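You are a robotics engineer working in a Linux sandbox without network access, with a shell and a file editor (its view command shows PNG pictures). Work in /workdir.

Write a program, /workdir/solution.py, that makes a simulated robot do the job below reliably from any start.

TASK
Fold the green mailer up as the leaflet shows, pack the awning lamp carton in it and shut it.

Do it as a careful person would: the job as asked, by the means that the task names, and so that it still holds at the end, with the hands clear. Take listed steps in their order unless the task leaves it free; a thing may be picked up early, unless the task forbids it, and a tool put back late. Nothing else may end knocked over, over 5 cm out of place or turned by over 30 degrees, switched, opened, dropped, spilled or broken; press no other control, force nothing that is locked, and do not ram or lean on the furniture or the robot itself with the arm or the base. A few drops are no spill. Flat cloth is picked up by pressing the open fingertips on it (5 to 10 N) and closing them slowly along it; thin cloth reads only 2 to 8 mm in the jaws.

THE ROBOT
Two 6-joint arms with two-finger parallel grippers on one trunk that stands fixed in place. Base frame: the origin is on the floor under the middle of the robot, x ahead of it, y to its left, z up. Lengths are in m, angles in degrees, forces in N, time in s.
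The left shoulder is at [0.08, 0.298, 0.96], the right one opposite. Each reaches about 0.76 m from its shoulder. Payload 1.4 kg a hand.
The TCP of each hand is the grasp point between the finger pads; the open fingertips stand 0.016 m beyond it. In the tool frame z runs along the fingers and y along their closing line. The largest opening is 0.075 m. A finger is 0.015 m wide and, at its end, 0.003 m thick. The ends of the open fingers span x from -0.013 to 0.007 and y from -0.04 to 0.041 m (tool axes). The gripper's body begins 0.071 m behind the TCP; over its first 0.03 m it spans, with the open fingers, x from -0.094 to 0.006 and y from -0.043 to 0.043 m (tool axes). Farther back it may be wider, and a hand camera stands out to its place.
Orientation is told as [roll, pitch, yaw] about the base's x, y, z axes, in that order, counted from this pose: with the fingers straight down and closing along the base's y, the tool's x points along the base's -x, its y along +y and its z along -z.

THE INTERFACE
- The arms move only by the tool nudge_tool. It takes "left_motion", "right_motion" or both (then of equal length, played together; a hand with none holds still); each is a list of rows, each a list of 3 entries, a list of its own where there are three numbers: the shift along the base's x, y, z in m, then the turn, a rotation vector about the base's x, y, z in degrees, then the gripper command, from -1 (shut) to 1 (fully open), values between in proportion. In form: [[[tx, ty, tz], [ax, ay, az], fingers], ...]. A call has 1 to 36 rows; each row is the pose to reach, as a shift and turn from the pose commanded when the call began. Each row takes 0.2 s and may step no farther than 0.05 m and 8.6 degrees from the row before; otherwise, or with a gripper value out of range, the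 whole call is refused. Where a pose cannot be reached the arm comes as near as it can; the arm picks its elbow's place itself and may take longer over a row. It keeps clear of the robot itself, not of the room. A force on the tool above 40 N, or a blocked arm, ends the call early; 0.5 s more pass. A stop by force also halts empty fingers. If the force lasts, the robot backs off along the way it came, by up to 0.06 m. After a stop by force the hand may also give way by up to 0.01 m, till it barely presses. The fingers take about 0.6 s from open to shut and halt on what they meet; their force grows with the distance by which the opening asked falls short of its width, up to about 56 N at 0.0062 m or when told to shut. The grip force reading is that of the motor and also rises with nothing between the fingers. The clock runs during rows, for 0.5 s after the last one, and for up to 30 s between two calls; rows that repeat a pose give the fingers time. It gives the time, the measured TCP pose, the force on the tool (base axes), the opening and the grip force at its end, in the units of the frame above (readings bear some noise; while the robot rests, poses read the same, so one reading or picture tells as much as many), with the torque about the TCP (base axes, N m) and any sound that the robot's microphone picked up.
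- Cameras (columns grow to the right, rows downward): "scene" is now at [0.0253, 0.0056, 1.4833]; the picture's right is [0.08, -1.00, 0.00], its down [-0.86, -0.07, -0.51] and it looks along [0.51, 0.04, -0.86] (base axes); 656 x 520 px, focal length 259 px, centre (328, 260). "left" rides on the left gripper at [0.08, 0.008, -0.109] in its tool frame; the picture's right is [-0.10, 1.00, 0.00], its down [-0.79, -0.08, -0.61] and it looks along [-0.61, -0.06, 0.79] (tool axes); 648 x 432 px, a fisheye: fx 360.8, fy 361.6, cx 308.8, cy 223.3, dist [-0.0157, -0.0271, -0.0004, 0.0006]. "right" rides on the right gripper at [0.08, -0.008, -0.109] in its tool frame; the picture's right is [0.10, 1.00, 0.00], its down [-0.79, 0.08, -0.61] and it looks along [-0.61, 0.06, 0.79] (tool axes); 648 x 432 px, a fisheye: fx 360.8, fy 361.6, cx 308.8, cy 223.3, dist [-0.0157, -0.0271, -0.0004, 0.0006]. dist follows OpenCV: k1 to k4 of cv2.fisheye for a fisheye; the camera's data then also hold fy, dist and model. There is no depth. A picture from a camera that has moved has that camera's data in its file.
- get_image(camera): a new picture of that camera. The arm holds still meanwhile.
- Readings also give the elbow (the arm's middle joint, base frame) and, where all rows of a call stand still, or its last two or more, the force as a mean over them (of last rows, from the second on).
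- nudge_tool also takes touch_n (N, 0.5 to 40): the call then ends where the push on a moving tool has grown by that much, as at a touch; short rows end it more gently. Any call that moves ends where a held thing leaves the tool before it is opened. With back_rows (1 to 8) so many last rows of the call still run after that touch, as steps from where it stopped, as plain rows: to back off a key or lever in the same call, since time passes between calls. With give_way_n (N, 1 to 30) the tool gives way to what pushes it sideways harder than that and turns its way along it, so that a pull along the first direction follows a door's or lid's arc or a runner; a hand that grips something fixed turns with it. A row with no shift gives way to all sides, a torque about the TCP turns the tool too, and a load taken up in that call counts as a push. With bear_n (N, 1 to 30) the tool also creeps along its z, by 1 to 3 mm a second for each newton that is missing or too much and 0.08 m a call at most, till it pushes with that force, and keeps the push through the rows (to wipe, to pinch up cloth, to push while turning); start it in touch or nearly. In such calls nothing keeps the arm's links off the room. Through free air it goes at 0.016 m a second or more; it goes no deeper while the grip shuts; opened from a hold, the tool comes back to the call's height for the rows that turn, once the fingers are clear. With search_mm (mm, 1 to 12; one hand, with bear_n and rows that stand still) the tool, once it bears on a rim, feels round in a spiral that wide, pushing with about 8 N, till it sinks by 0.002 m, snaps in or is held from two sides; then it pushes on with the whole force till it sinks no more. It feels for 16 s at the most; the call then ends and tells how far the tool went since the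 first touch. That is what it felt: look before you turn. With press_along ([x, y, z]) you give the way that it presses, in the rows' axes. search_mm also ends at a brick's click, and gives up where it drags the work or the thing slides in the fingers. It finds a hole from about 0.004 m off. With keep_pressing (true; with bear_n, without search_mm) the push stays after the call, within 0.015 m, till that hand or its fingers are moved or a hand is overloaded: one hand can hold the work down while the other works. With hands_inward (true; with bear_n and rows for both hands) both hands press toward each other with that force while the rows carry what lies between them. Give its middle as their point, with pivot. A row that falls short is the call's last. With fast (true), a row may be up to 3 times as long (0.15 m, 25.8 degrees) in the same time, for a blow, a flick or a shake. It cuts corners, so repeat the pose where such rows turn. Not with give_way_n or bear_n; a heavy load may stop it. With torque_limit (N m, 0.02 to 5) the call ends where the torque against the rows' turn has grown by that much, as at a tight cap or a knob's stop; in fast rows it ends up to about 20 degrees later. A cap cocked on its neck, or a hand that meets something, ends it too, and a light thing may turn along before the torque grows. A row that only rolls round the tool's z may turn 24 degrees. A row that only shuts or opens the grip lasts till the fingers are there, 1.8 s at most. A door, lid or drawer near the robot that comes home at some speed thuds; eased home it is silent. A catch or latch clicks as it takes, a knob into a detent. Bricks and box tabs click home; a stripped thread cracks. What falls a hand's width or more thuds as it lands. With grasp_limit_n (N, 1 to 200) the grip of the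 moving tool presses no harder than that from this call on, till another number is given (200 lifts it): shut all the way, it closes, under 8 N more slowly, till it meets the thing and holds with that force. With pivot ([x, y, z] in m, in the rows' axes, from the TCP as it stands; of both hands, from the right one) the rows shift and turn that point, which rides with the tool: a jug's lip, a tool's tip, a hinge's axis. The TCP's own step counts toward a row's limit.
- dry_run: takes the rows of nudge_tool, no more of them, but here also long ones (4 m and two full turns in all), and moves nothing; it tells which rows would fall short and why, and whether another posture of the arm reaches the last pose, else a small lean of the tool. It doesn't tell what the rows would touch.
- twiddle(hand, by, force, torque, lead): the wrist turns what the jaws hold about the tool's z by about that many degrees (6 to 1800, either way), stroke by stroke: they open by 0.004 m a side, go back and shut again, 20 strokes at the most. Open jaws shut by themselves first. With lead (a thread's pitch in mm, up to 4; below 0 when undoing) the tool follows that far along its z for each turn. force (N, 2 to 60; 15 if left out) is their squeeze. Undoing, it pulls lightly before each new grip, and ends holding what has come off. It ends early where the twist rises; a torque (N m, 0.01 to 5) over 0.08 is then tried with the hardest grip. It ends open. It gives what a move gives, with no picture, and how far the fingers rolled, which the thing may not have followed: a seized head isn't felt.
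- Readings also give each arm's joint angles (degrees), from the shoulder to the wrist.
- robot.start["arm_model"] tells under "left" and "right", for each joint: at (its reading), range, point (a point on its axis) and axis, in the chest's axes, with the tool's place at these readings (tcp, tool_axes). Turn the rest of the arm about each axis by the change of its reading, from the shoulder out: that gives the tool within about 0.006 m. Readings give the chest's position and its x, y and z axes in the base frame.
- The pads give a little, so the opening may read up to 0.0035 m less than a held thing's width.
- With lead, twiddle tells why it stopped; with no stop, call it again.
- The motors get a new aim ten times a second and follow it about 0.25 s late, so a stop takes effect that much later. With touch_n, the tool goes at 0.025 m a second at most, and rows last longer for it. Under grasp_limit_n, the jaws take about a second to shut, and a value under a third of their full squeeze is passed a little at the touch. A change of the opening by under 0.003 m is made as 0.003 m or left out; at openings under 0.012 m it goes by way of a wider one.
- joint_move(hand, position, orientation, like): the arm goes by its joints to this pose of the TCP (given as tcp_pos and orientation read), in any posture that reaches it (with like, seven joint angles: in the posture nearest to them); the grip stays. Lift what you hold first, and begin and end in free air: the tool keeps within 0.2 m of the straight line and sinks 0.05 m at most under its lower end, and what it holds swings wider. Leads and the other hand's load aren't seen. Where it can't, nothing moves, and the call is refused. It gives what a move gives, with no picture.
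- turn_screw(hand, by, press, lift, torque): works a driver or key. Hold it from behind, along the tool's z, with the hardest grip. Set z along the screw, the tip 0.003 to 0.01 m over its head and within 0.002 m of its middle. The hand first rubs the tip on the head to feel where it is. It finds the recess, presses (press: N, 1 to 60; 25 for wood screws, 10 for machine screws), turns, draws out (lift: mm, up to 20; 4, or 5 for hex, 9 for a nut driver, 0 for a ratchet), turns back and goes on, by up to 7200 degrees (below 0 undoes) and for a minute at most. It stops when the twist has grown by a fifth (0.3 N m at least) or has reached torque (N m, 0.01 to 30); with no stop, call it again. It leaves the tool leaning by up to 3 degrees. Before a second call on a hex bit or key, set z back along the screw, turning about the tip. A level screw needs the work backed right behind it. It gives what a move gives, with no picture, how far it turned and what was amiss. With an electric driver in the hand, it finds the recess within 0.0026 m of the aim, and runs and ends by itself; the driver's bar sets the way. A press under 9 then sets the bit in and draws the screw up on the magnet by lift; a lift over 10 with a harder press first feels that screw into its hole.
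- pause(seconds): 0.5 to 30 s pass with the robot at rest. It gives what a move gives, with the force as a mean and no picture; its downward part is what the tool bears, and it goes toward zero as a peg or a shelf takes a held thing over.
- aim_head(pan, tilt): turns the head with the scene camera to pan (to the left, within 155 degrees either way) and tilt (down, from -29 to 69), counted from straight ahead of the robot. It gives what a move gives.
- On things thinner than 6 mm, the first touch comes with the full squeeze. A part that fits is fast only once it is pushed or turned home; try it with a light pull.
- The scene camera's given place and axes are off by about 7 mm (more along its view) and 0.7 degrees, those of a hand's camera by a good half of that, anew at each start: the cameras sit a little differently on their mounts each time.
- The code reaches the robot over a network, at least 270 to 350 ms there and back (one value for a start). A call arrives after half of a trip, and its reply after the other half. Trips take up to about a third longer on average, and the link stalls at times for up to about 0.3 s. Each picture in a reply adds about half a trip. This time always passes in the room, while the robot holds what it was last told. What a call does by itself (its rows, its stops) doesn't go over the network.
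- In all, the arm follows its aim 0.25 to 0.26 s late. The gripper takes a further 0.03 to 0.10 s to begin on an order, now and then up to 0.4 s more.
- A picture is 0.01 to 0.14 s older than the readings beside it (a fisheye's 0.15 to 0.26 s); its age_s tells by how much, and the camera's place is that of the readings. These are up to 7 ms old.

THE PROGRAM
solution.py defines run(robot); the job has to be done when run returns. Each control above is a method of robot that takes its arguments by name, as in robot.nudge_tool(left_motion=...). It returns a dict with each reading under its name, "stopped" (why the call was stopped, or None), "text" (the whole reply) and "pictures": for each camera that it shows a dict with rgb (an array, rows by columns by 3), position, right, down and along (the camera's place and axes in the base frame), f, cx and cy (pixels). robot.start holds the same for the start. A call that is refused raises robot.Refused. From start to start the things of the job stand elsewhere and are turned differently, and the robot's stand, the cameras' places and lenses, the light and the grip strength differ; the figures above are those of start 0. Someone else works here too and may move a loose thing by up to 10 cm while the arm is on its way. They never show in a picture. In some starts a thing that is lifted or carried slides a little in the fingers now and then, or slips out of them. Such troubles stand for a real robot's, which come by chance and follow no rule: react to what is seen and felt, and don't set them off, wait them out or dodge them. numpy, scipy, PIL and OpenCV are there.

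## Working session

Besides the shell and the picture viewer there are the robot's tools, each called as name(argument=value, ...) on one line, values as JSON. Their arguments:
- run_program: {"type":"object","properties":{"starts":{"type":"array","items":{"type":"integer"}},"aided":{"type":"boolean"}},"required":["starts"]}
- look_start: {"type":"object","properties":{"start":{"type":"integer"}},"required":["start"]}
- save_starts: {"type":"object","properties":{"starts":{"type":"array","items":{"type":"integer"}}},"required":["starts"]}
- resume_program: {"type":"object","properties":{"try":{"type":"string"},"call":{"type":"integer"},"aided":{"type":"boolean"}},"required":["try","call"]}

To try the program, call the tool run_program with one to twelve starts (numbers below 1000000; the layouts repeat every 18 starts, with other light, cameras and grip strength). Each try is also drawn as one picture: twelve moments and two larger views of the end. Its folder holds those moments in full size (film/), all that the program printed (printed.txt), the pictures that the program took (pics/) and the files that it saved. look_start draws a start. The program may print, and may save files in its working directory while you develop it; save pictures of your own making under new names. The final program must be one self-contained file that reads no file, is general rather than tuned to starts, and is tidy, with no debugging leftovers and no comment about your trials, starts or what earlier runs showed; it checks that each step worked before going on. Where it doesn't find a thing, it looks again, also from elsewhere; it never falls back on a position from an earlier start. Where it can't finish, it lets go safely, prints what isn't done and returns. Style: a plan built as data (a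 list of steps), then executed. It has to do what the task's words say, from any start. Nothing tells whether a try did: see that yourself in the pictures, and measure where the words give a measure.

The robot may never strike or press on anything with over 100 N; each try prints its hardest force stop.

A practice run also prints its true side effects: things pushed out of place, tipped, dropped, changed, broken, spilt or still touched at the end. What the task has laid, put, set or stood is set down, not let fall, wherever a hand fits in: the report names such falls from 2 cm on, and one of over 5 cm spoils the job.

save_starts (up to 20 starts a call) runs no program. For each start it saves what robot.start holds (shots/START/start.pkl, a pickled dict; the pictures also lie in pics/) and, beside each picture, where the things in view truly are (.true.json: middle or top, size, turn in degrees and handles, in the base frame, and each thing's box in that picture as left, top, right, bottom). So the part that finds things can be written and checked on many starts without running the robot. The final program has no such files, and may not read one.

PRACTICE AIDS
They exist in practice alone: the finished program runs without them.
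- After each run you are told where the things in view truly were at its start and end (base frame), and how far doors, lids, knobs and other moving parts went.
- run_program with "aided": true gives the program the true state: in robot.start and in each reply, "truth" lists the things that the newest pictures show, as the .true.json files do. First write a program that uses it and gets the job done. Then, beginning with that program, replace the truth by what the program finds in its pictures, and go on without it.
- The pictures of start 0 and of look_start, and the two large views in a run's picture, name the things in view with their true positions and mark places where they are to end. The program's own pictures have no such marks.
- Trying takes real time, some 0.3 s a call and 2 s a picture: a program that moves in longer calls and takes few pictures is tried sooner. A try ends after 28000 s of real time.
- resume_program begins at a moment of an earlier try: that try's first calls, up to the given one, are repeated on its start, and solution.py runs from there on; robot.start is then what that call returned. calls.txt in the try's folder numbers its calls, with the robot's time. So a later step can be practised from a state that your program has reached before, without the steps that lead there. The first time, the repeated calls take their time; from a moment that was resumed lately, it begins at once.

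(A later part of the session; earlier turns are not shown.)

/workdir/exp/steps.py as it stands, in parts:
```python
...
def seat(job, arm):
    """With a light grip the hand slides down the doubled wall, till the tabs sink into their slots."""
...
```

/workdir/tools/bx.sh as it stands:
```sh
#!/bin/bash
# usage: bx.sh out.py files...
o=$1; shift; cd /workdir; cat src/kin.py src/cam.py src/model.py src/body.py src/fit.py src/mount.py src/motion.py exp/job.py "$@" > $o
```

run_program(starts=[117,118,119,120,121,122,123,124,125], aided=true)

```text
start 117: the program ran to its end; ended at 11 s after 6 calls; force stops 0; side effects: none; picture: runs/037_start117/film.png
truly, at the start (base frame, m): green mailer middle [0.292, 0.256, 0.741], turned -86.0 degrees; awning lamp carton middle [0.645, -0.24, 0.756], turned -47.0 degrees; green mailer inside top [0.296, 0.256, 0.743], turned -86.0 degrees; green mailer back wall middle [0.39, 0.263, 0.741], turned to -0.0 degrees (shut 90.0, open 0.0); green mailer right inner wall middle [0.305, 0.047, 0.741], turned to 0.0 degrees (shut 90.0, open 0.0); green mailer right wall top middle [0.303, 0.082, 0.741], turned to 0.0 degrees (shut 90.0, open 0.0); green mailer right outer wall middle [0.301, 0.116, 0.741], turned to 0.0 degrees (shut 90.0, open 0.0); green mailer left back ear middle [0.379, 0.397, 0.741], turned to 0.0 degrees (shut 90.0, open 0.0); green mailer right front ear middle [0.204, 0.115, 0.741], turned to -0.0 degrees (shut 90.0, open 0.0); green mailer left outer wall middle [0.282, 0.396, 0.741], turned to 0.0 degrees (shut 90.0, open 0.0); green mailer lid middle [0.486, 0.269, 0.741], turned to -0.0 degrees (shut 90.0, open 0.0); green mailer right back ear middle [0.397, 0.128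, 0.741], turned to 0.0 degrees (shut 90.0, open 0.0); green mailer front wall middle [0.194, 0.25, 0.741], turned to 0.0 degrees (shut 90.0, open 0.0); green mailer left wall top middle [0.28, 0.431, 0.741], turned to 0.0 degrees (shut 90.0, open 0.0); green mailer left lid wing middle [0.479, 0.389, 0.741], turned to 0.0 degrees (shut 90.0, open 0.0); green mailer right lid wing middle [0.495, 0.149, 0.741], turned to 0.0 degrees (shut 90.0, open 0.0)
truly, at the end (base frame, m): green mailer middle [0.292, 0.256, 0.741], turned -86.0 degrees; awning lamp carton middle [0.645, -0.24, 0.756], turned -47.0 degrees; green mailer inside top [0.296, 0.256, 0.743], turned -86.0 degrees; green mailer left inner wall middle [0.278, 0.465, 0.741], turned to 0.0 degrees (shut 90.0, open 0.0); green mailer left wall top middle [0.28, 0.431, 0.741], turned to 0.0 degrees (shut 90.0, open 0.0); green mailer left outer wall middle [0.282, 0.396, 0.741], turned to 0.0 degrees (shut 90.0, open 0.0); green mailer left front ear middle [0.186, 0.384, 0.741], turned to -0.0 degrees (shut 90.0, open 0.0); green mailer left back ear middle [0.379, 0.397, 0.741], turned to 0.0 degrees (shut 90.0, open 0.0); green mailer front wall middle [0.194, 0.25, 0.741], turned to 0.0 degrees (shut 90.0, open 0.0); green mailer left lid wing middle [0.479, 0.389, 0.741], turned to 0.0 degrees (shut 90.0, open 0.0); green mailer back wall middle [0.39, 0.263, 0.741], turned to -0.0 degrees (shut 90.0, open 0.0); green mailer lid middle [0.486, 0.269, 0.741], turned to -0.0 degrees (shut 90.0, open 0.0); drill bit middle [0.415, -0.16, 0.743], turned -7.0 degrees
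truly, parts that move: green mailer back wall turns from 90 (shut) to 0 (open) degrees: -0 at the start, -0 to -0 on the way, -0 at the end; green mailer right inner wall turns from 90 (shut) to 0 (open) degrees: 0 at the start, 0 to 0 on the way, 0 at the end; green mailer right wall top turns from 90 (shut) to 0 (open) degrees: 0 at the start, 0 to 0 on the way, 0 at the end; green mailer right outer wall turns from 90 (shut) to 0 (open) degrees: 0 at the start, 0 to 0 on the way, 0 at the end; green mailer left back ear turns from 90 (shut) to 0 (open) degrees: 0 at the start, 0 to 0 on the way, 0 at the end; green mailer right front ear turns from 90 (shut) to 0 (open) degrees: -0 at the start, -0 to -0 on the way, -0 at the end; green mailer left outer wall turns from 90 (shut) to 0 (open) degrees: 0 at the start, 0 to 0 on the way, 0 at the end; green mailer lid turns from 90 (shut) to 0 (open) degrees: -0 at the start, -0 to -0 on the way, -0 at the end

start 118: the program ran to its end; ended at 9 s after 6 calls; force stops 0; side effects: none; picture: runs/037_start118/film.png
truly, at the start (base frame, m): green mailer middle [0.277, 0.268, 0.741], turned -63.0 degrees; awning lamp carton middle [0.519, 0.036, 0.756], turned 37.0 degrees; green mailer inside top [0.281, 0.27, 0.743], turned -63.0 degrees; green mailer back wall middle [0.365, 0.313, 0.741], turned to -0.0 degrees (shut 90.0, open 0.0); green mailer left back ear middle [0.301, 0.432, 0.741], turned to 0.0 degrees (shut 90.0, open 0.0); green mailer left outer wall middle [0.213, 0.392, 0.741], turned to 0.0 degrees (shut 90.0, open 0.0); green mailer left wall top middle [0.197, 0.423, 0.741], turned to 0.0 degrees (shut 90.0, open 0.0); green mailer left lid wing middle [0.396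, 0.465, 0.741], turned to 0.0 degrees (shut 90.0, open 0.0); green mailer lid middle [0.45, 0.357, 0.741], turned to -0.0 degrees (shut 90.0, open 0.0); green mailer left inner wall middle [0.181, 0.454, 0.741], turned to 0.0 degrees (shut 90.0, open 0.0); green mailer left front ear middle [0.13, 0.343, 0.741], turned to -0.0 degrees (shut 90.0, open 0.0); green mailer front wall middle [0.191, 0.223, 0.741], turned to 0.0 degrees (shut 90.0, open 0.0); green mailer right back ear middle [0.425, 0.193, 0.741], turned to 0.0 degrees (shut 90.0, open 0.0); green mailer right outer wall middle [0.342, 0.143, 0.741], turned to 0.0 degrees (shut 90.0, open 0.0); green mailer right lid wing middle [0.507, 0.251, 0.741], turned to 0.0 degrees (shut 90.0, open 0.0); green mailer tuck flap middle [0.533, 0.4, 0.741], turned to -0.0 degrees (shut 90.0, open 0.0)
truly, at the end (base frame, m): green mailer middle [0.277, 0.268, 0.741], turned -63.0 degrees; awning lamp carton middle [0.519, 0.036, 0.756], turned 37.0 degrees; green mailer inside top [0.281, 0.27, 0.743], turned -63.0 degrees; green mailer left inner wall middle [0.181, 0.454, 0.741], turned to 0.0 degrees (shut 90.0, open 0.0); green mailer left wall top middle [0.197, 0.423, 0.741], turned to 0.0 degrees (shut 90.0, open 0.0); green mailer left back ear middle [0.301, 0.432, 0.741], turned to 0.0 degrees (shut 90.0, open 0.0); green mailer left outer wall middle [0.213, 0.392, 0.741], turned to 0.0 degrees (shut 90.0, open 0.0); green mailer left lid wing middle [0.396, 0.465, 0.741], turned to 0.0 degrees (shut 90.0, open 0.0); green mailer back wall middle [0.365, 0.313, 0.741], turned to -0.0 degrees (shut 90.0, open 0.0); green mailer lid middle [0.45, 0.357, 0.741], turned to -0.0 degrees (shut 90.0, open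 0.0); green mailer front wall middle [0.191, 0.223, 0.741], turned to 0.0 degrees (shut 90.0, open 0.0); green mailer tuck flap middle [0.533, 0.4, 0.741], turned to -0.0 degrees (shut 90.0, open 0.0); green mailer right back ear middle [0.425, 0.193, 0.741], turned to 0.0 degrees (shut 90.0, open 0.0); green mailer right lid wing middle [0.507, 0.251, 0.741], turned to 0.0 degrees (shut 90.0, open 0.0); green mailer right outer wall middle [0.342, 0.143, 0.741], turned to 0.0 degrees (shut 90.0, open 0.0)
truly, parts that move: green mailer back wall turns from 90 (shut) to 0 (open) degrees: -0 at the start, -0 to -0 on the way, -0 at the end; green mailer left back ear turns from 90 (shut) to 0 (open) degrees: 0 at the start, 0 to 0 on the way, 0 at the end; green mailer left outer wall turns from 90 (shut) to 0 (open) degrees: 0 at the start, 0 to 0 on the way, 0 at the end; green mailer left wall top turns from 90 (shut) to 0 (open) degrees: 0 at the start, 0 to 0 on the way, 0 at the end; green mailer left lid wing turns from 90 (shut) to 0 (open) degrees: 0 at the start, 0 to 0 on the way, 0 at the end; green mailer lid turns from 90 (shut) to 0 (open) degrees: -0 at the start, -0 to -0 on the way, -0 at the end; green mailer left inner wall turns from 90 (shut) to 0 (open) degrees: 0 at the start, 0 to 0 on the way, 0 at the end; green mailer left front ear turns from 90 (shut) to 0 (open) degrees: -0 at the start, -0 to -0 on the way, -0 at the end

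start 119: the program ran to its end; ended at 11 s after 6 calls; force stops 0; side effects: none; picture: runs/037_start119/film.png
truly, at the start (base frame, m): green mailer middle [0.288, 0.057, 0.741], turned -103.0 degrees; awning lamp carton middle [0.482, -0.116, 0.759], turned -83.0 degrees; green mailer inside top [0.291, 0.056, 0.743], turned -103.0 degrees; green mailer left outer wall middle [0.319, 0.194, 0.742], turned to -0.0 degrees (shut 90.0, open 0.0); green mailer left wall top middle [0.327, 0.228, 0.742], turned to -0.0 degrees (shut 90.0, open 0.0); green mailer left front ear middle [0.224, 0.211, 0.742], turned to -0.0 degrees (shut 90.0, open 0.0); green mailer left inner wall middle [0.335, 0.261, 0.742], turned to -0.0 degrees (shut 90.0, open 0.0); green mailer left back ear middle [0.412, 0.167, 0.741], turned to 0.0 degrees (shut 90.0, open 0.0); green mailer front wall middle [0.192, 0.08, 0.742], turned to 0.0 degrees (shut 90.0, open 0.0); green mailer right wall top middle [0.248, -0.113, 0.741], turned to -0.0 degrees (shut 90.0, open 0.0); green mailer right inner wall middle [0.24, -0.146, 0.742], turned to -0.0 degrees (shut 90.0, open 0.0); green mailer right back ear middle [0.351, -0.096, 0.741], turned to 0.0 degrees (shut 90.0, open 0.0); green mailer right outer wall middle [0.256, -0.079, 0.741], turned to 0.0 degrees (shut 90.0, open 0.0); green mailer back wall middle [0.383, 0.035, 0.741], turned to -0.0 degrees (shut 90.0, open 0.0); drill bit middle [0.415, -0.21, 0.743], turned -7.0 degrees; green mailer right lid wing middle [0.451, -0.104, 0.741], turned to -0.0 degrees (shut 90.0, open 0.0)
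truly, at the end (base frame, m): green mailer middle [0.288, 0.057, 0.741], turned -103.0 degrees; awning lamp carton middle [0.482, -0.116, 0.759], turned -83.0 degrees; green mailer inside top [0.291, 0.056, 0.743], turned -103.0 degrees; green mailer left inner wall middle [0.335, 0.261, 0.742], turned to -0.0 degrees (shut 90.0, open 0.0); green mailer left wall top middle [0.327, 0.228, 0.742], turned to -0.0 degrees (shut 90.0, open 0.0); green mailer left front ear middle [0.224, 0.211, 0.742], turned to -0.0 degrees (shut 90.0, open 0.0); green mailer left outer wall middle [0.319, 0.194, 0.742], turned to -0.0 degrees (shut 90.0, open 0.0); drill bit middle [0.415, -0.21, 0.743], turned -7.0 degrees; green mailer right inner wall middle [0.24, -0.146, 0.742], turned to -0.0 degrees (shut 90.0, open 0.0)
truly, parts that move: green mailer left outer wall turns from 90 (shut) to 0 (open) degrees: -0 at the start, -0 to -0 on the way, -0 at the end; green mailer left wall top turns from 90 (shut) to 0 (open) degrees: -0 at the start, -0 to -0 on the way, -0 at the end; green mailer left front ear turns from 90 (shut) to 0 (open) degrees: -0 at the start, -0 to -0 on the way, -0 at the end; green mailer left inner wall turns from 90 (shut) to 0 (open) degrees: -0 at the start, -0 to -0 on the way, -0 at the end; green mailer left back ear turns from 90 (shut) to 0 (open) degrees: 0 at the start, 0 to 0 on the way, 0 at the end; green mailer front wall turns from 90 (shut) to 0 (open) degrees: 0 at the start, 0 to 0 on the way, 0 at the end; green mailer right wall top turns from 90 (shut) to 0 (open) degrees: -0 at the start, -0 to -0 on the way, -0 at the end; green mailer right inner wall turns from 90 (shut) to 0 (open) degrees: -0 at the start, -0 to -0 on the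 way, -0 at the end

start 120: the program ran to its end; ended at 9 s after 6 calls; force stops 0; side effects: none; picture: runs/037_start120/film.png
truly, at the start (base frame, m): green mailer middle [0.322, 0.23, 0.741], turned -70.0 degrees; awning lamp carton middle [0.543, 0.039, 0.756], turned -152.0 degrees; green mailer inside top [0.326, 0.232, 0.743], turned -70.0 degrees; green mailer left outer wall middle [0.275, 0.362, 0.741], turned to 0.0 degrees (shut 90.0, open 0.0); green mailer left back ear middle [0.367, 0.39, 0.741], turned to 0.0 degrees (shut 90.0, open 0.0); green mailer left wall top middle [0.263, 0.395, 0.741], turned to 0.0 degrees (shut 90.0, open 0.0); green mailer back wall middle [0.414, 0.264, 0.741], turned to -0.0 degrees (shut 90.0, open 0.0); green mailer left inner wall middle [0.251, 0.427, 0.741], turned to 0.0 degrees (shut 90.0, open 0.0); green mailer left front ear middle [0.185, 0.324, 0.741], turned to -0.0 degrees (shut 90.0, open 0.0); green mailer front wall middle [0.23, 0.197, 0.741], turned to 0.0 degrees (shut 90.0, open 0.0); green mailer left lid wing middle [0.466, 0.41, 0.741], turned to 0.0 degrees (shut 90.0, open 0.0); green mailer lid middle [0.505, 0.296, 0.741], turned to -0.0 degrees (shut 90.0, open 0.0); green mailer right outer wall middle [0.37, 0.099, 0.741], turned to 0.0 degrees (shut 90.0, open 0.0); green mailer right back ear middle [0.459, 0.136, 0.741], turned to 0.0 degrees (shut 90.0, open 0.0); green mailer right front ear middle [0.277, 0.071, 0.741], turned to -0.0 degrees (shut 90.0, open 0.0); green mailer right lid wing middle [0.547, 0.184, 0.741], turned to 0.0 degrees (shut 90.0, open 0.0)
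truly, at the end (base frame, m): green mailer middle [0.322, 0.23, 0.741], turned -70.0 degrees; awning lamp carton middle [0.543, 0.039, 0.756], turned -152.0 degrees; green mailer inside top [0.326, 0.232, 0.743], turned -70.0 degrees; green mailer left inner wall middle [0.251, 0.427, 0.741], turned to 0.0 degrees (shut 90.0, open 0.0); green mailer left wall top middle [0.263, 0.395, 0.741], turned to 0.0 degrees (shut 90.0, open 0.0); green mailer left outer wall middle [0.275, 0.362, 0.741], turned to 0.0 degrees (shut 90.0, open 0.0); green mailer left back ear middle [0.367, 0.39, 0.741], turned to 0.0 degrees (shut 90.0, open 0.0); green mailer left front ear middle [0.185, 0.324, 0.741], turned to -0.0 degrees (shut 90.0, open 0.0); green mailer left lid wing middle [0.466, 0.41, 0.741], turned to 0.0 degrees (shut 90.0, open 0.0); green mailer back wall middle [0.414, 0.264, 0.741], turned to -0.0 degrees (shut 90.0, open 0.0); green mailer front wall middle [0.23, 0.197, 0.741], turned to 0.0 degrees (shut 90.0, open 0.0); green mailer lid middle [0.505, 0.296, 0.741], turned to -0.0 degrees (shut 90.0, open 0.0)
truly, parts that move: green mailer left outer wall turns from 90 (shut) to 0 (open) degrees: 0 at the start, 0 to 0 on the way, 0 at the end; green mailer left back ear turns from 90 (shut) to 0 (open) degrees: 0 at the start, 0 to 0 on the way, 0 at the end; green mailer left wall top turns from 90 (shut) to 0 (open) degrees: 0 at the start, 0 to 0 on the way, 0 at the end; green mailer back wall turns from 90 (shut) to 0 (open) degrees: -0 at the start, -0 to -0 on the way, -0 at the end; green mailer left inner wall turns from 90 (shut) to 0 (open) degrees: 0 at the start, 0 to 0 on the way, 0 at the end; green mailer left front ear turns from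 90 (shut) to 0 (open) degrees: -0 at the start, -0 to -0 on the way, -0 at the end; green mailer front wall turns from 90 (shut) to 0 (open) degrees: 0 at the start, 0 to 0 on the way, 0 at the end; green mailer left lid wing turns from 90 (shut) to 0 (open) degrees: 0 at the start, 0 to 0 on the way, 0 at the end

start 121: the program ran to its end; ended at 9 s after 6 calls; force stops 0; side effects: none; picture: runs/037_start121/film.png
truly, at the start (base frame, m): green mailer middle [0.307, 0.184, 0.741], turned -85.0 degrees; awning lamp carton middle [0.704, -0.133, 0.756], turned 59.0 degrees; green mailer inside top [0.311, 0.184, 0.743], turned -85.0 degrees; green mailer left outer wall middle [0.295, 0.323, 0.741], turned to 0.0 degrees (shut 90.0, open 0.0); green mailer back wall middle [0.405, 0.192, 0.741], turned to -0.0 degrees (shut 90.0, open 0.0); green mailer left back ear middle [0.392, 0.326, 0.741], turned to 0.0 degrees (shut 90.0, open 0.0); green mailer left wall top middle [0.292, 0.358, 0.741], turned to 0.0 degrees (shut 90.0, open 0.0); green mailer front wall middle [0.21, 0.175, 0.741], turned to 0.0 degrees (shut 90.0, open 0.0); green mailer left front ear middle [0.199, 0.31, 0.741], turned to -0.0 degrees (shut 90.0, open 0.0); green mailer left inner wall middle [0.289, 0.392, 0.741], turned to 0.0 degrees (shut 90.0, open 0.0); green mailer lid middle [0.501, 0.201, 0.741], turned to -0.0 degrees (shut 90.0, open 0.0); green mailer right outer wall middle [0.319, 0.044, 0.741], turned to 0.0 degrees (shut 90.0, open 0.0); green mailer left lid wing middle [0.492, 0.321, 0.741], turned to 0.0 degrees (shut 90.0, open 0.0); green mailer right back ear middle [0.415, 0.058, 0.741], turned to 0.0 degrees (shut 90.0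, open 0.0); green mailer right front ear middle [0.223, 0.041, 0.741], turned to -0.0 degrees (shut 90.0, open 0.0); green mailer right wall top middle [0.322, 0.01, 0.741], turned to 0.0 degrees (shut 90.0, open 0.0)
truly, at the end (base frame, m): green mailer middle [0.307, 0.184, 0.741], turned -85.0 degrees; awning lamp carton middle [0.704, -0.133, 0.756], turned 59.0 degrees; green mailer inside top [0.311, 0.184, 0.743], turned -85.0 degrees; green mailer left inner wall middle [0.289, 0.392, 0.741], turned to 0.0 degrees (shut 90.0, open 0.0); green mailer left wall top middle [0.292, 0.358, 0.741], turned to 0.0 degrees (shut 90.0, open 0.0); green mailer left outer wall middle [0.295, 0.323, 0.741], turned to 0.0 degrees (shut 90.0, open 0.0); green mailer left front ear middle [0.199, 0.31, 0.741], turned to -0.0 degrees (shut 90.0, open 0.0); green mailer left back ear middle [0.392, 0.326, 0.741], turned to 0.0 degrees (shut 90.0, open 0.0); green mailer left lid wing middle [0.492, 0.321, 0.741], turned to 0.0 degrees (shut 90.0, open 0.0); green mailer front wall middle [0.21, 0.175, 0.741], turned to 0.0 degrees (shut 90.0, open 0.0); green mailer back wall middle [0.405, 0.192, 0.741], turned to -0.0 degrees (shut 90.0, open 0.0)
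truly, parts that move: green mailer left outer wall turns from 90 (shut) to 0 (open) degrees: 0 at the start, 0 to 0 on the way, 0 at the end; green mailer back wall turns from 90 (shut) to 0 (open) degrees: -0 at the start, -0 to -0 on the way, -0 at the end; green mailer left back ear turns from 90 (shut) to 0 (open) degrees: 0 at the start, 0 to 0 on the way, 0 at the end; green mailer left wall top turns from 90 (shut) to 0 (open) degrees: 0 at the start, 0 to 0 on the way, 0 at the end; green mailer front wall turns from 90 (shut) to 0 (open) degrees: 0 at the start, 0 to 0 on the way, 0 at the end; green mailer left front ear turns from 90 (shut) to 0 (open) degrees: -0 at the start, -0 to -0 on the way, -0 at the end; green mailer left inner wall turns from 90 (shut) to 0 (open) degrees: 0 at the start, 0 to 0 on the way, 0 at the end; green mailer lid turns from 90 (shut) to 0 (open) degrees: -0 at the start, -0 to -0 on the way, -0 at the end

start 122: the program ran to its end; ended at 9 s after 6 calls; force stops 0; side effects: none; picture: runs/037_start122/film.png
truly, at the start (base frame, m): green mailer middle [0.248, 0.164, 0.741], turned -89.0 degrees; awning lamp carton middle [0.602, -0.141, 0.756], turned 173.0 degrees; green mailer inside top [0.252, 0.164, 0.743], turned -89.0 degrees; green mailer left back ear middle [0.343, 0.3, 0.741], turned to 0.0 degrees (shut 90.0, open 0.0); green mailer back wall middle [0.346, 0.166, 0.741], turned to -0.0 degrees (shut 90.0, open 0.0); green mailer left lid wing middle [0.442, 0.287, 0.741], turned to 0.0 degrees (shut 90.0, open 0.0); green mailer left outer wall middle [0.246, 0.304, 0.741], turned to 0.0 degrees (shut 90.0, open 0.0); green mailer left wall top middle [0.246, 0.339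, 0.741], turned to 0.0 degrees (shut 90.0, open 0.0); green mailer lid middle [0.442, 0.167, 0.741], turned to -0.0 degrees (shut 90.0, open 0.0); green mailer left inner wall middle [0.245, 0.374, 0.741], turned to 0.0 degrees (shut 90.0, open 0.0); green mailer left front ear middle [0.15, 0.298, 0.741], turned to -0.0 degrees (shut 90.0, open 0.0); green mailer tuck flap middle [0.535, 0.168, 0.741], turned to -0.0 degrees (shut 90.0, open 0.0); green mailer front wall middle [0.15, 0.163, 0.741], turned to 0.0 degrees (shut 90.0, open 0.0); green mailer right back ear middle [0.346, 0.031, 0.741], turned to 0.0 degrees (shut 90.0, open 0.0); green mailer right lid wing middle [0.446, 0.046, 0.741], turned to 0.0 degrees (shut 90.0, open 0.0); green mailer right outer wall middle [0.25, 0.024, 0.741], turned to 0.0 degrees (shut 90.0, open 0.0)
truly, at the end (base frame, m): green mailer middle [0.248, 0.164, 0.741], turned -89.0 degrees; awning lamp carton middle [0.602, -0.141, 0.756], turned 173.0 degrees; green mailer inside top [0.252, 0.164, 0.743], turned -89.0 degrees; green mailer left inner wall middle [0.245, 0.374, 0.741], turned to 0.0 degrees (shut 90.0, open 0.0); green mailer left wall top middle [0.246, 0.339, 0.741], turned to 0.0 degrees (shut 90.0, open 0.0); green mailer left outer wall middle [0.246, 0.304, 0.741], turned to 0.0 degrees (shut 90.0, open 0.0); green mailer left back ear middle [0.343, 0.3, 0.741], turned to 0.0 degrees (shut 90.0, open 0.0); green mailer left lid wing middle [0.442, 0.287, 0.741], turned to 0.0 degrees (shut 90.0, open 0.0); green mailer front wall middle [0.15, 0.163, 0.741], turned to 0.0 degrees (shut 90.0, open 0.0); green mailer back wall middle [0.346, 0.166, 0.741], turned to -0.0 degrees (shut 90.0, open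 0.0)
truly, parts that move: green mailer left back ear turns from 90 (shut) to 0 (open) degrees: 0 at the start, 0 to 0 on the way, 0 at the end; green mailer back wall turns from 90 (shut) to 0 (open) degrees: -0 at the start, -0 to -0 on the way, -0 at the end; green mailer left lid wing turns from 90 (shut) to 0 (open) degrees: 0 at the start, 0 to 0 on the way, 0 at the end; green mailer left outer wall turns from 90 (shut) to 0 (open) degrees: 0 at the start, 0 to 0 on the way, 0 at the end; green mailer left wall top turns from 90 (shut) to 0 (open) degrees: 0 at the start, 0 to 0 on the way, 0 at the end; green mailer lid turns from 90 (shut) to 0 (open) degrees: -0 at the start, -0 to -0 on the way, -0 at the end; green mailer left inner wall turns from 90 (shut) to 0 (open) degrees: 0 at the start, 0 to 0 on the way, 0 at the end; green mailer left front ear turns from 90 (shut) to 0 (open) degrees: -0 at the start, -0 to -0 on the way, -0 at the end

start 123: the program ran to its end; ended at 10 s after 6 calls; force stops 0; side effects: none; picture: runs/037_start123/film.png
truly, at the start (base frame, m): green mailer middle [0.406, 0.09, 0.741], turned -52.0 degrees; awning lamp carton middle [0.728, -0.151, 0.756], turned 116.0 degrees; green mailer inside top [0.409, 0.093, 0.743], turned -52.0 degrees; green mailer left outer wall middle [0.32, 0.201, 0.741], turned to 0.0 degrees (shut 90.0, open 0.0); green mailer left wall top middle [0.299, 0.229, 0.741], turned to 0.0 degrees (shut 90.0, open 0.0); green mailer left back ear middle [0.4, 0.256, 0.741], turned to 0.0 degrees (shut 90.0, open 0.0); green mailer left inner wall middle [0.278, 0.256, 0.741], turned to 0.0 degrees (shut 90.0, open 0.0); green mailer left front ear middle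 [0.247, 0.138, 0.741], turned to -0.0 degrees (shut 90.0, open 0.0); green mailer back wall middle [0.483, 0.151, 0.741], turned to -0.0 degrees (shut 90.0, open 0.0); green mailer front wall middle [0.329, 0.031, 0.741], turned to 0.0 degrees (shut 90.0, open 0.0); green mailer left lid wing middle [0.487, 0.306, 0.741], turned to 0.0 degrees (shut 90.0, open 0.0); green mailer lid middle [0.56, 0.21, 0.741], turned to -0.0 degrees (shut 90.0, open 0.0); green mailer right outer wall middle [0.492, -0.02, 0.741], turned to 0.0 degrees (shut 90.0, open 0.0); green mailer right back ear middle [0.565, 0.043, 0.741], turned to 0.0 degrees (shut 90.0, open 0.0); green mailer right front ear middle [0.412, -0.075, 0.741], turned to -0.0 degrees (shut 90.0, open 0.0); green mailer tuck flap middle [0.633, 0.266, 0.741], turned to -0.0 degrees (shut 90.0, open 0.0)
truly, at the end (base frame, m): green mailer middle [0.406, 0.09, 0.741], turned -52.0 degrees; awning lamp carton middle [0.728, -0.151, 0.756], turned 116.0 degrees; green mailer inside top [0.409, 0.093, 0.743], turned -52.0 degrees; green mailer left inner wall middle [0.278, 0.256, 0.741], turned to 0.0 degrees (shut 90.0, open 0.0); green mailer left wall top middle [0.299, 0.229, 0.741], turned to 0.0 degrees (shut 90.0, open 0.0); green mailer left back ear middle [0.4, 0.256, 0.741], turned to 0.0 degrees (shut 90.0, open 0.0); green mailer left outer wall middle [0.32, 0.201, 0.741], turned to 0.0 degrees (shut 90.0, open 0.0); green mailer left lid wing middle [0.487, 0.306, 0.741], turned to 0.0 degrees (shut 90.0, open 0.0); green mailer left front ear middle [0.247, 0.138, 0.741], turned to -0.0 degrees (shut 90.0, open 0.0)
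truly, parts that move: green mailer left outer wall turns from 90 (shut) to 0 (open) degrees: 0 at the start, 0 to 0 on the way, 0 at the end; green mailer left wall top turns from 90 (shut) to 0 (open) degrees: 0 at the start, 0 to 0 on the way, 0 at the end; green mailer left back ear turns from 90 (shut) to 0 (open) degrees: 0 at the start, 0 to 0 on the way, 0 at the end; green mailer left inner wall turns from 90 (shut) to 0 (open) degrees: 0 at the start, 0 to 0 on the way, 0 at the end; green mailer left front ear turns from 90 (shut) to 0 (open) degrees: -0 at the start, -0 to -0 on the way, -0 at the end; green mailer back wall turns from 90 (shut) to 0 (open) degrees: -0 at the start, -0 to -0 on the way, -0 at the end; green mailer front wall turns from 90 (shut) to 0 (open) degrees: 0 at the start, 0 to 0 on the way, 0 at the end; green mailer left lid wing turns from 90 (shut) to 0 (open) degrees: 0 at the start, 0 to 0 on the way, 0 at the end

start 124: the program ran to its end; ended at 11 s after 6 calls; force stops 0; side effects: none; picture: runs/037_start124/film.png
truly, at the start (base frame, m): green mailer middle [0.32, 0.164, 0.741], turned -64.0 degrees; awning lamp carton middle [0.633, -0.252, 0.756], turned -169.0 degrees; green mailer inside top [0.324, 0.166, 0.743], turned -64.0 degrees; green mailer front wall middle [0.232, 0.121, 0.741], turned to 0.0 degrees (shut 90.0, open 0.0); green mailer back wall middle [0.409, 0.207, 0.741], turned to -0.0 degrees (shut 90.0, open 0.0); green mailer right outer wall middle [0.382, 0.038, 0.741], turned to 0.0 degrees (shut 90.0, open 0.0); green mailer left outer wall middle [0.259, 0.29, 0.741], turned to 0.0 degrees (shut 90.0, open 0.0); green mailer right front ear middle [0.292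, 0.0, 0.741], turned to -0.0 degrees (shut 90.0, open 0.0); green mailer left front ear middle [0.174, 0.243, 0.741], turned to -0.0 degrees (shut 90.0, open 0.0); green mailer right wall top middle [0.397, 0.007, 0.741], turned to 0.0 degrees (shut 90.0, open 0.0); green mailer left wall top middle [0.244, 0.321, 0.741], turned to 0.0 degrees (shut 90.0, open 0.0); green mailer right back ear middle [0.466, 0.085, 0.741], turned to 0.0 degrees (shut 90.0, open 0.0); green mailer left back ear middle [0.348, 0.328, 0.741], turned to 0.0 degrees (shut 90.0, open 0.0); green mailer right inner wall middle [0.412, -0.024, 0.741], turned to 0.0 degrees (shut 90.0, open 0.0); green mailer left inner wall middle [0.229, 0.352, 0.741], turned to 0.0 degrees (shut 90.0, open 0.0); green mailer lid middle [0.495, 0.249, 0.741], turned to -0.0 degrees (shut 90.0, open 0.0)
truly, at the end (base frame, m): green mailer middle [0.32, 0.164, 0.741], turned -64.0 degrees; awning lamp carton middle [0.633, -0.252, 0.756], turned -169.0 degrees; green mailer inside top [0.324, 0.166, 0.743], turned -64.0 degrees; green mailer left inner wall middle [0.229, 0.352, 0.741], turned to 0.0 degrees (shut 90.0, open 0.0); green mailer left wall top middle [0.244, 0.321, 0.741], turned to 0.0 degrees (shut 90.0, open 0.0); green mailer left back ear middle [0.348, 0.328, 0.741], turned to 0.0 degrees (shut 90.0, open 0.0); green mailer left outer wall middle [0.259, 0.29, 0.741], turned to 0.0 degrees (shut 90.0, open 0.0); green mailer left lid wing middle [0.444, 0.358, 0.741], turned to 0.0 degrees (shut 90.0, open 0.0); green mailer left front ear middle [0.174, 0.243, 0.741], turned to -0.0 degrees (shut 90.0, open 0.0); green mailer back wall middle [0.409, 0.207, 0.741], turned to -0.0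 degrees (shut 90.0, open 0.0); green mailer lid middle [0.495, 0.249, 0.741], turned to -0.0 degrees (shut 90.0, open 0.0); drill bit middle [0.465, -0.21, 0.743], turned -7.0 degrees; green mailer front wall middle [0.232, 0.121, 0.741], turned to 0.0 degrees (shut 90.0, open 0.0)
truly, parts that move: green mailer front wall turns from 90 (shut) to 0 (open) degrees: 0 at the start, 0 to 0 on the way, 0 at the end; green mailer back wall turns from 90 (shut) to 0 (open) degrees: -0 at the start, -0 to -0 on the way, -0 at the end; green mailer right outer wall turns from 90 (shut) to 0 (open) degrees: 0 at the start, 0 to 0 on the way, 0 at the end; green mailer left outer wall turns from 90 (shut) to 0 (open) degrees: 0 at the start, 0 to 0 on the way, 0 at the end; green mailer right front ear turns from 90 (shut) to 0 (open) degrees: -0 at the start, -0 to -0 on the way, -0 at the end; green mailer left front ear turns from 90 (shut) to 0 (open) degrees: -0 at the start, -0 to -0 on the way, -0 at the end; green mailer right wall top turns from 90 (shut) to 0 (open) degrees: 0 at the start, 0 to 0 on the way, 0 at the end; green mailer left wall top turns from 90 (shut) to 0 (open) degrees: 0 at the start, 0 to 0 on the way, 0 at the end

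start 125: the program ran to its end; ended at 9 s after 6 calls; force stops 0; side effects: none; picture: runs/037_start125/film.png
truly, at the start (base frame, m): green mailer middle [0.394, 0.292, 0.741], turned -61.0 degrees; awning lamp carton middle [0.653, -0.022, 0.756], turned 143.0 degrees; green mailer inside top [0.398, 0.294, 0.743], turned -61.0 degrees; green mailer front wall middle [0.308, 0.245, 0.741], turned to 0.0 degrees (shut 90.0, open 0.0); green mailer left front ear middle [0.245, 0.364, 0.741], turned to -0.0 degrees (shut 90.0, open 0.0); green mailer left outer wall middle [0.327, 0.415, 0.741], turned to 0.0 degrees (shut 90.0, open 0.0); green mailer left wall top middle [0.311, 0.445, 0.741], turned to 0.0 degrees (shut 90.0, open 0.0); green mailer left inner wall middle [0.294, 0.475, 0.741], turned to 0.0 degrees (shut 90.0, open 0.0); green mailer right front ear middle [0.374, 0.127, 0.741], turned to -0.0 degrees (shut 90.0, open 0.0); green mailer left back ear middle [0.415, 0.456, 0.741], turned to 0.0 degrees (shut 90.0, open 0.0); green mailer back wall middle [0.481, 0.339, 0.741], turned to -0.0 degrees (shut 90.0, open 0.0); green mailer right outer wall middle [0.461, 0.169, 0.741], turned to 0.0 degrees (shut 90.0, open 0.0); green mailer right wall top middle [0.478, 0.138, 0.741], turned to 0.0 degrees (shut 90.0, open 0.0); green mailer right back ear middle [0.544, 0.22, 0.741], turned to 0.0 degrees (shut 90.0, open 0.0); green mailer right inner wall middle [0.494, 0.108, 0.741], turned to 0.0 degrees (shut 90.0, open 0.0); green mailer left lid wing middle [0.509, 0.491, 0.741], turned to 0.0 degrees (shut 90.0, open 0.0)
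truly, at the end (base frame, m): green mailer middle [0.394, 0.292, 0.741], turned -61.0 degrees; awning lamp carton middle [0.653, -0.022, 0.756], turned 143.0 degrees; green mailer inside top [0.398, 0.294, 0.743], turned -61.0 degrees; green mailer left inner wall middle [0.294, 0.475, 0.741], turned to 0.0 degrees (shut 90.0, open 0.0); green mailer left wall top middle [0.311, 0.445, 0.741], turned to 0.0 degrees (shut 90.0, open 0.0); green mailer left outer wall middle [0.327, 0.415, 0.741], turned to 0.0 degrees (shut 90.0, open 0.0); green mailer left front ear middle [0.245, 0.364, 0.741], turned to -0.0 degrees (shut 90.0, open 0.0); green mailer left back ear middle [0.415, 0.456, 0.741], turned to 0.0 degrees (shut 90.0, open 0.0); green mailer left lid wing middle [0.509, 0.491, 0.741], turned to 0.0 degrees (shut 90.0, open 0.0); green mailer front wall middle [0.308, 0.245, 0.741], turned to 0.0 degrees (shut 90.0, open 0.0); green mailer back wall middle [0.481, 0.339, 0.741], turned to -0.0 degrees (shut 90.0, open 0.0); green mailer lid middle [0.565, 0.385, 0.741], turned to -0.0 degrees (shut 90.0, open 0.0)
truly, parts that move: green mailer front wall turns from 90 (shut) to 0 (open) degrees: 0 at the start, 0 to 0 on the way, 0 at the end; green mailer left front ear turns from 90 (shut) to 0 (open) degrees: -0 at the start, -0 to -0 on the way, -0 at the end; green mailer left outer wall turns from 90 (shut) to 0 (open) degrees: 0 at the start, 0 to 0 on the way, 0 at the end; green mailer left wall top turns from 90 (shut) to 0 (open) degrees: 0 at the start, 0 to 0 on the way, 0 at the end; green mailer left inner wall turns from 90 (shut) to 0 (open) degrees: 0 at the start, 0 to 0 on the way, 0 at the end; green mailer right front ear turns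 from 90 (shut) to 0 (open) degrees: -0 at the start, -0 to -0 on the way, -0 at the end; green mailer left back ear turns from 90 (shut) to 0 (open) degrees: 0 at the start, 0 to 0 on the way, 0 at the end; green mailer back wall turns from 90 (shut) to 0 (open) degrees: -0 at the start, -0 to -0 on the way, -0 at the end
```

```bash
cd /workdir
cat tools/rs.sh; grep -n "def seat" -A14 exp/steps.py | head -20; ls runs/036_start108 runs/037_start125
```

```text
#!/bin/bash
# usage: rs.sh try call "extra python" files... : build solution.py for resume_program
t=$1; c=$2; x=$3; shift; shift; shift; cd /workdir; tools/bx.sh solution.py "$@"
python3 - <<P
import pickle
st=pickle.load(open('runs/$t/log.pkl','rb'))['states'][$c]
open('solution.py','a').write('\nSTATE='+repr(st)+"\nPICS=('scene',)\n$x\n")
P
467:def seat(job, arm):
468-    """With a light grip the hand slides down the doubled wall, till the tabs sink into their slots."""
469-    here = slack(job.now(arm))
470-    for grip, force in ((6, 7), (4, 7), (10, 13), (20, 18), (6, 13)):
471-        job.go(arm, *[here.but(push=-f * force * UP, shift=-0.006 * f * UP) for f in (0, 0, 0.25, 0.5, 0.75, 1, 1, 1)], grip=grip)
472-        print('   seat', grip, force, [job.angles[arm.side + n] for n in (' outer', ' top', ' inner')], arm.opening, arm.squeeze)
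473-        if job.angles[arm.side + ' top'] > 84:
474-            break
475-    job.go(arm, *[here.but(push=-4 * UP, shift=-0.003 * UP)] * 2, grip=200)
476-    job.show('seated')
477-    job.expect(job.angles[arm.side + ' top'] > 80, 'seat')
478-
479-
480-def slip_under(under, aside):
481-    """Ways by which shut fingers come down beside a raised edge and slide under it along the table."""
runs/036_start108:
calls.txt
film
film.png
log.pkl
log.txt
pics
printed.txt
solution.py

runs/037_start125:
calls.txt
film
film.png
log.pkl
log.txt
pics
printed.txt
solution.py
```

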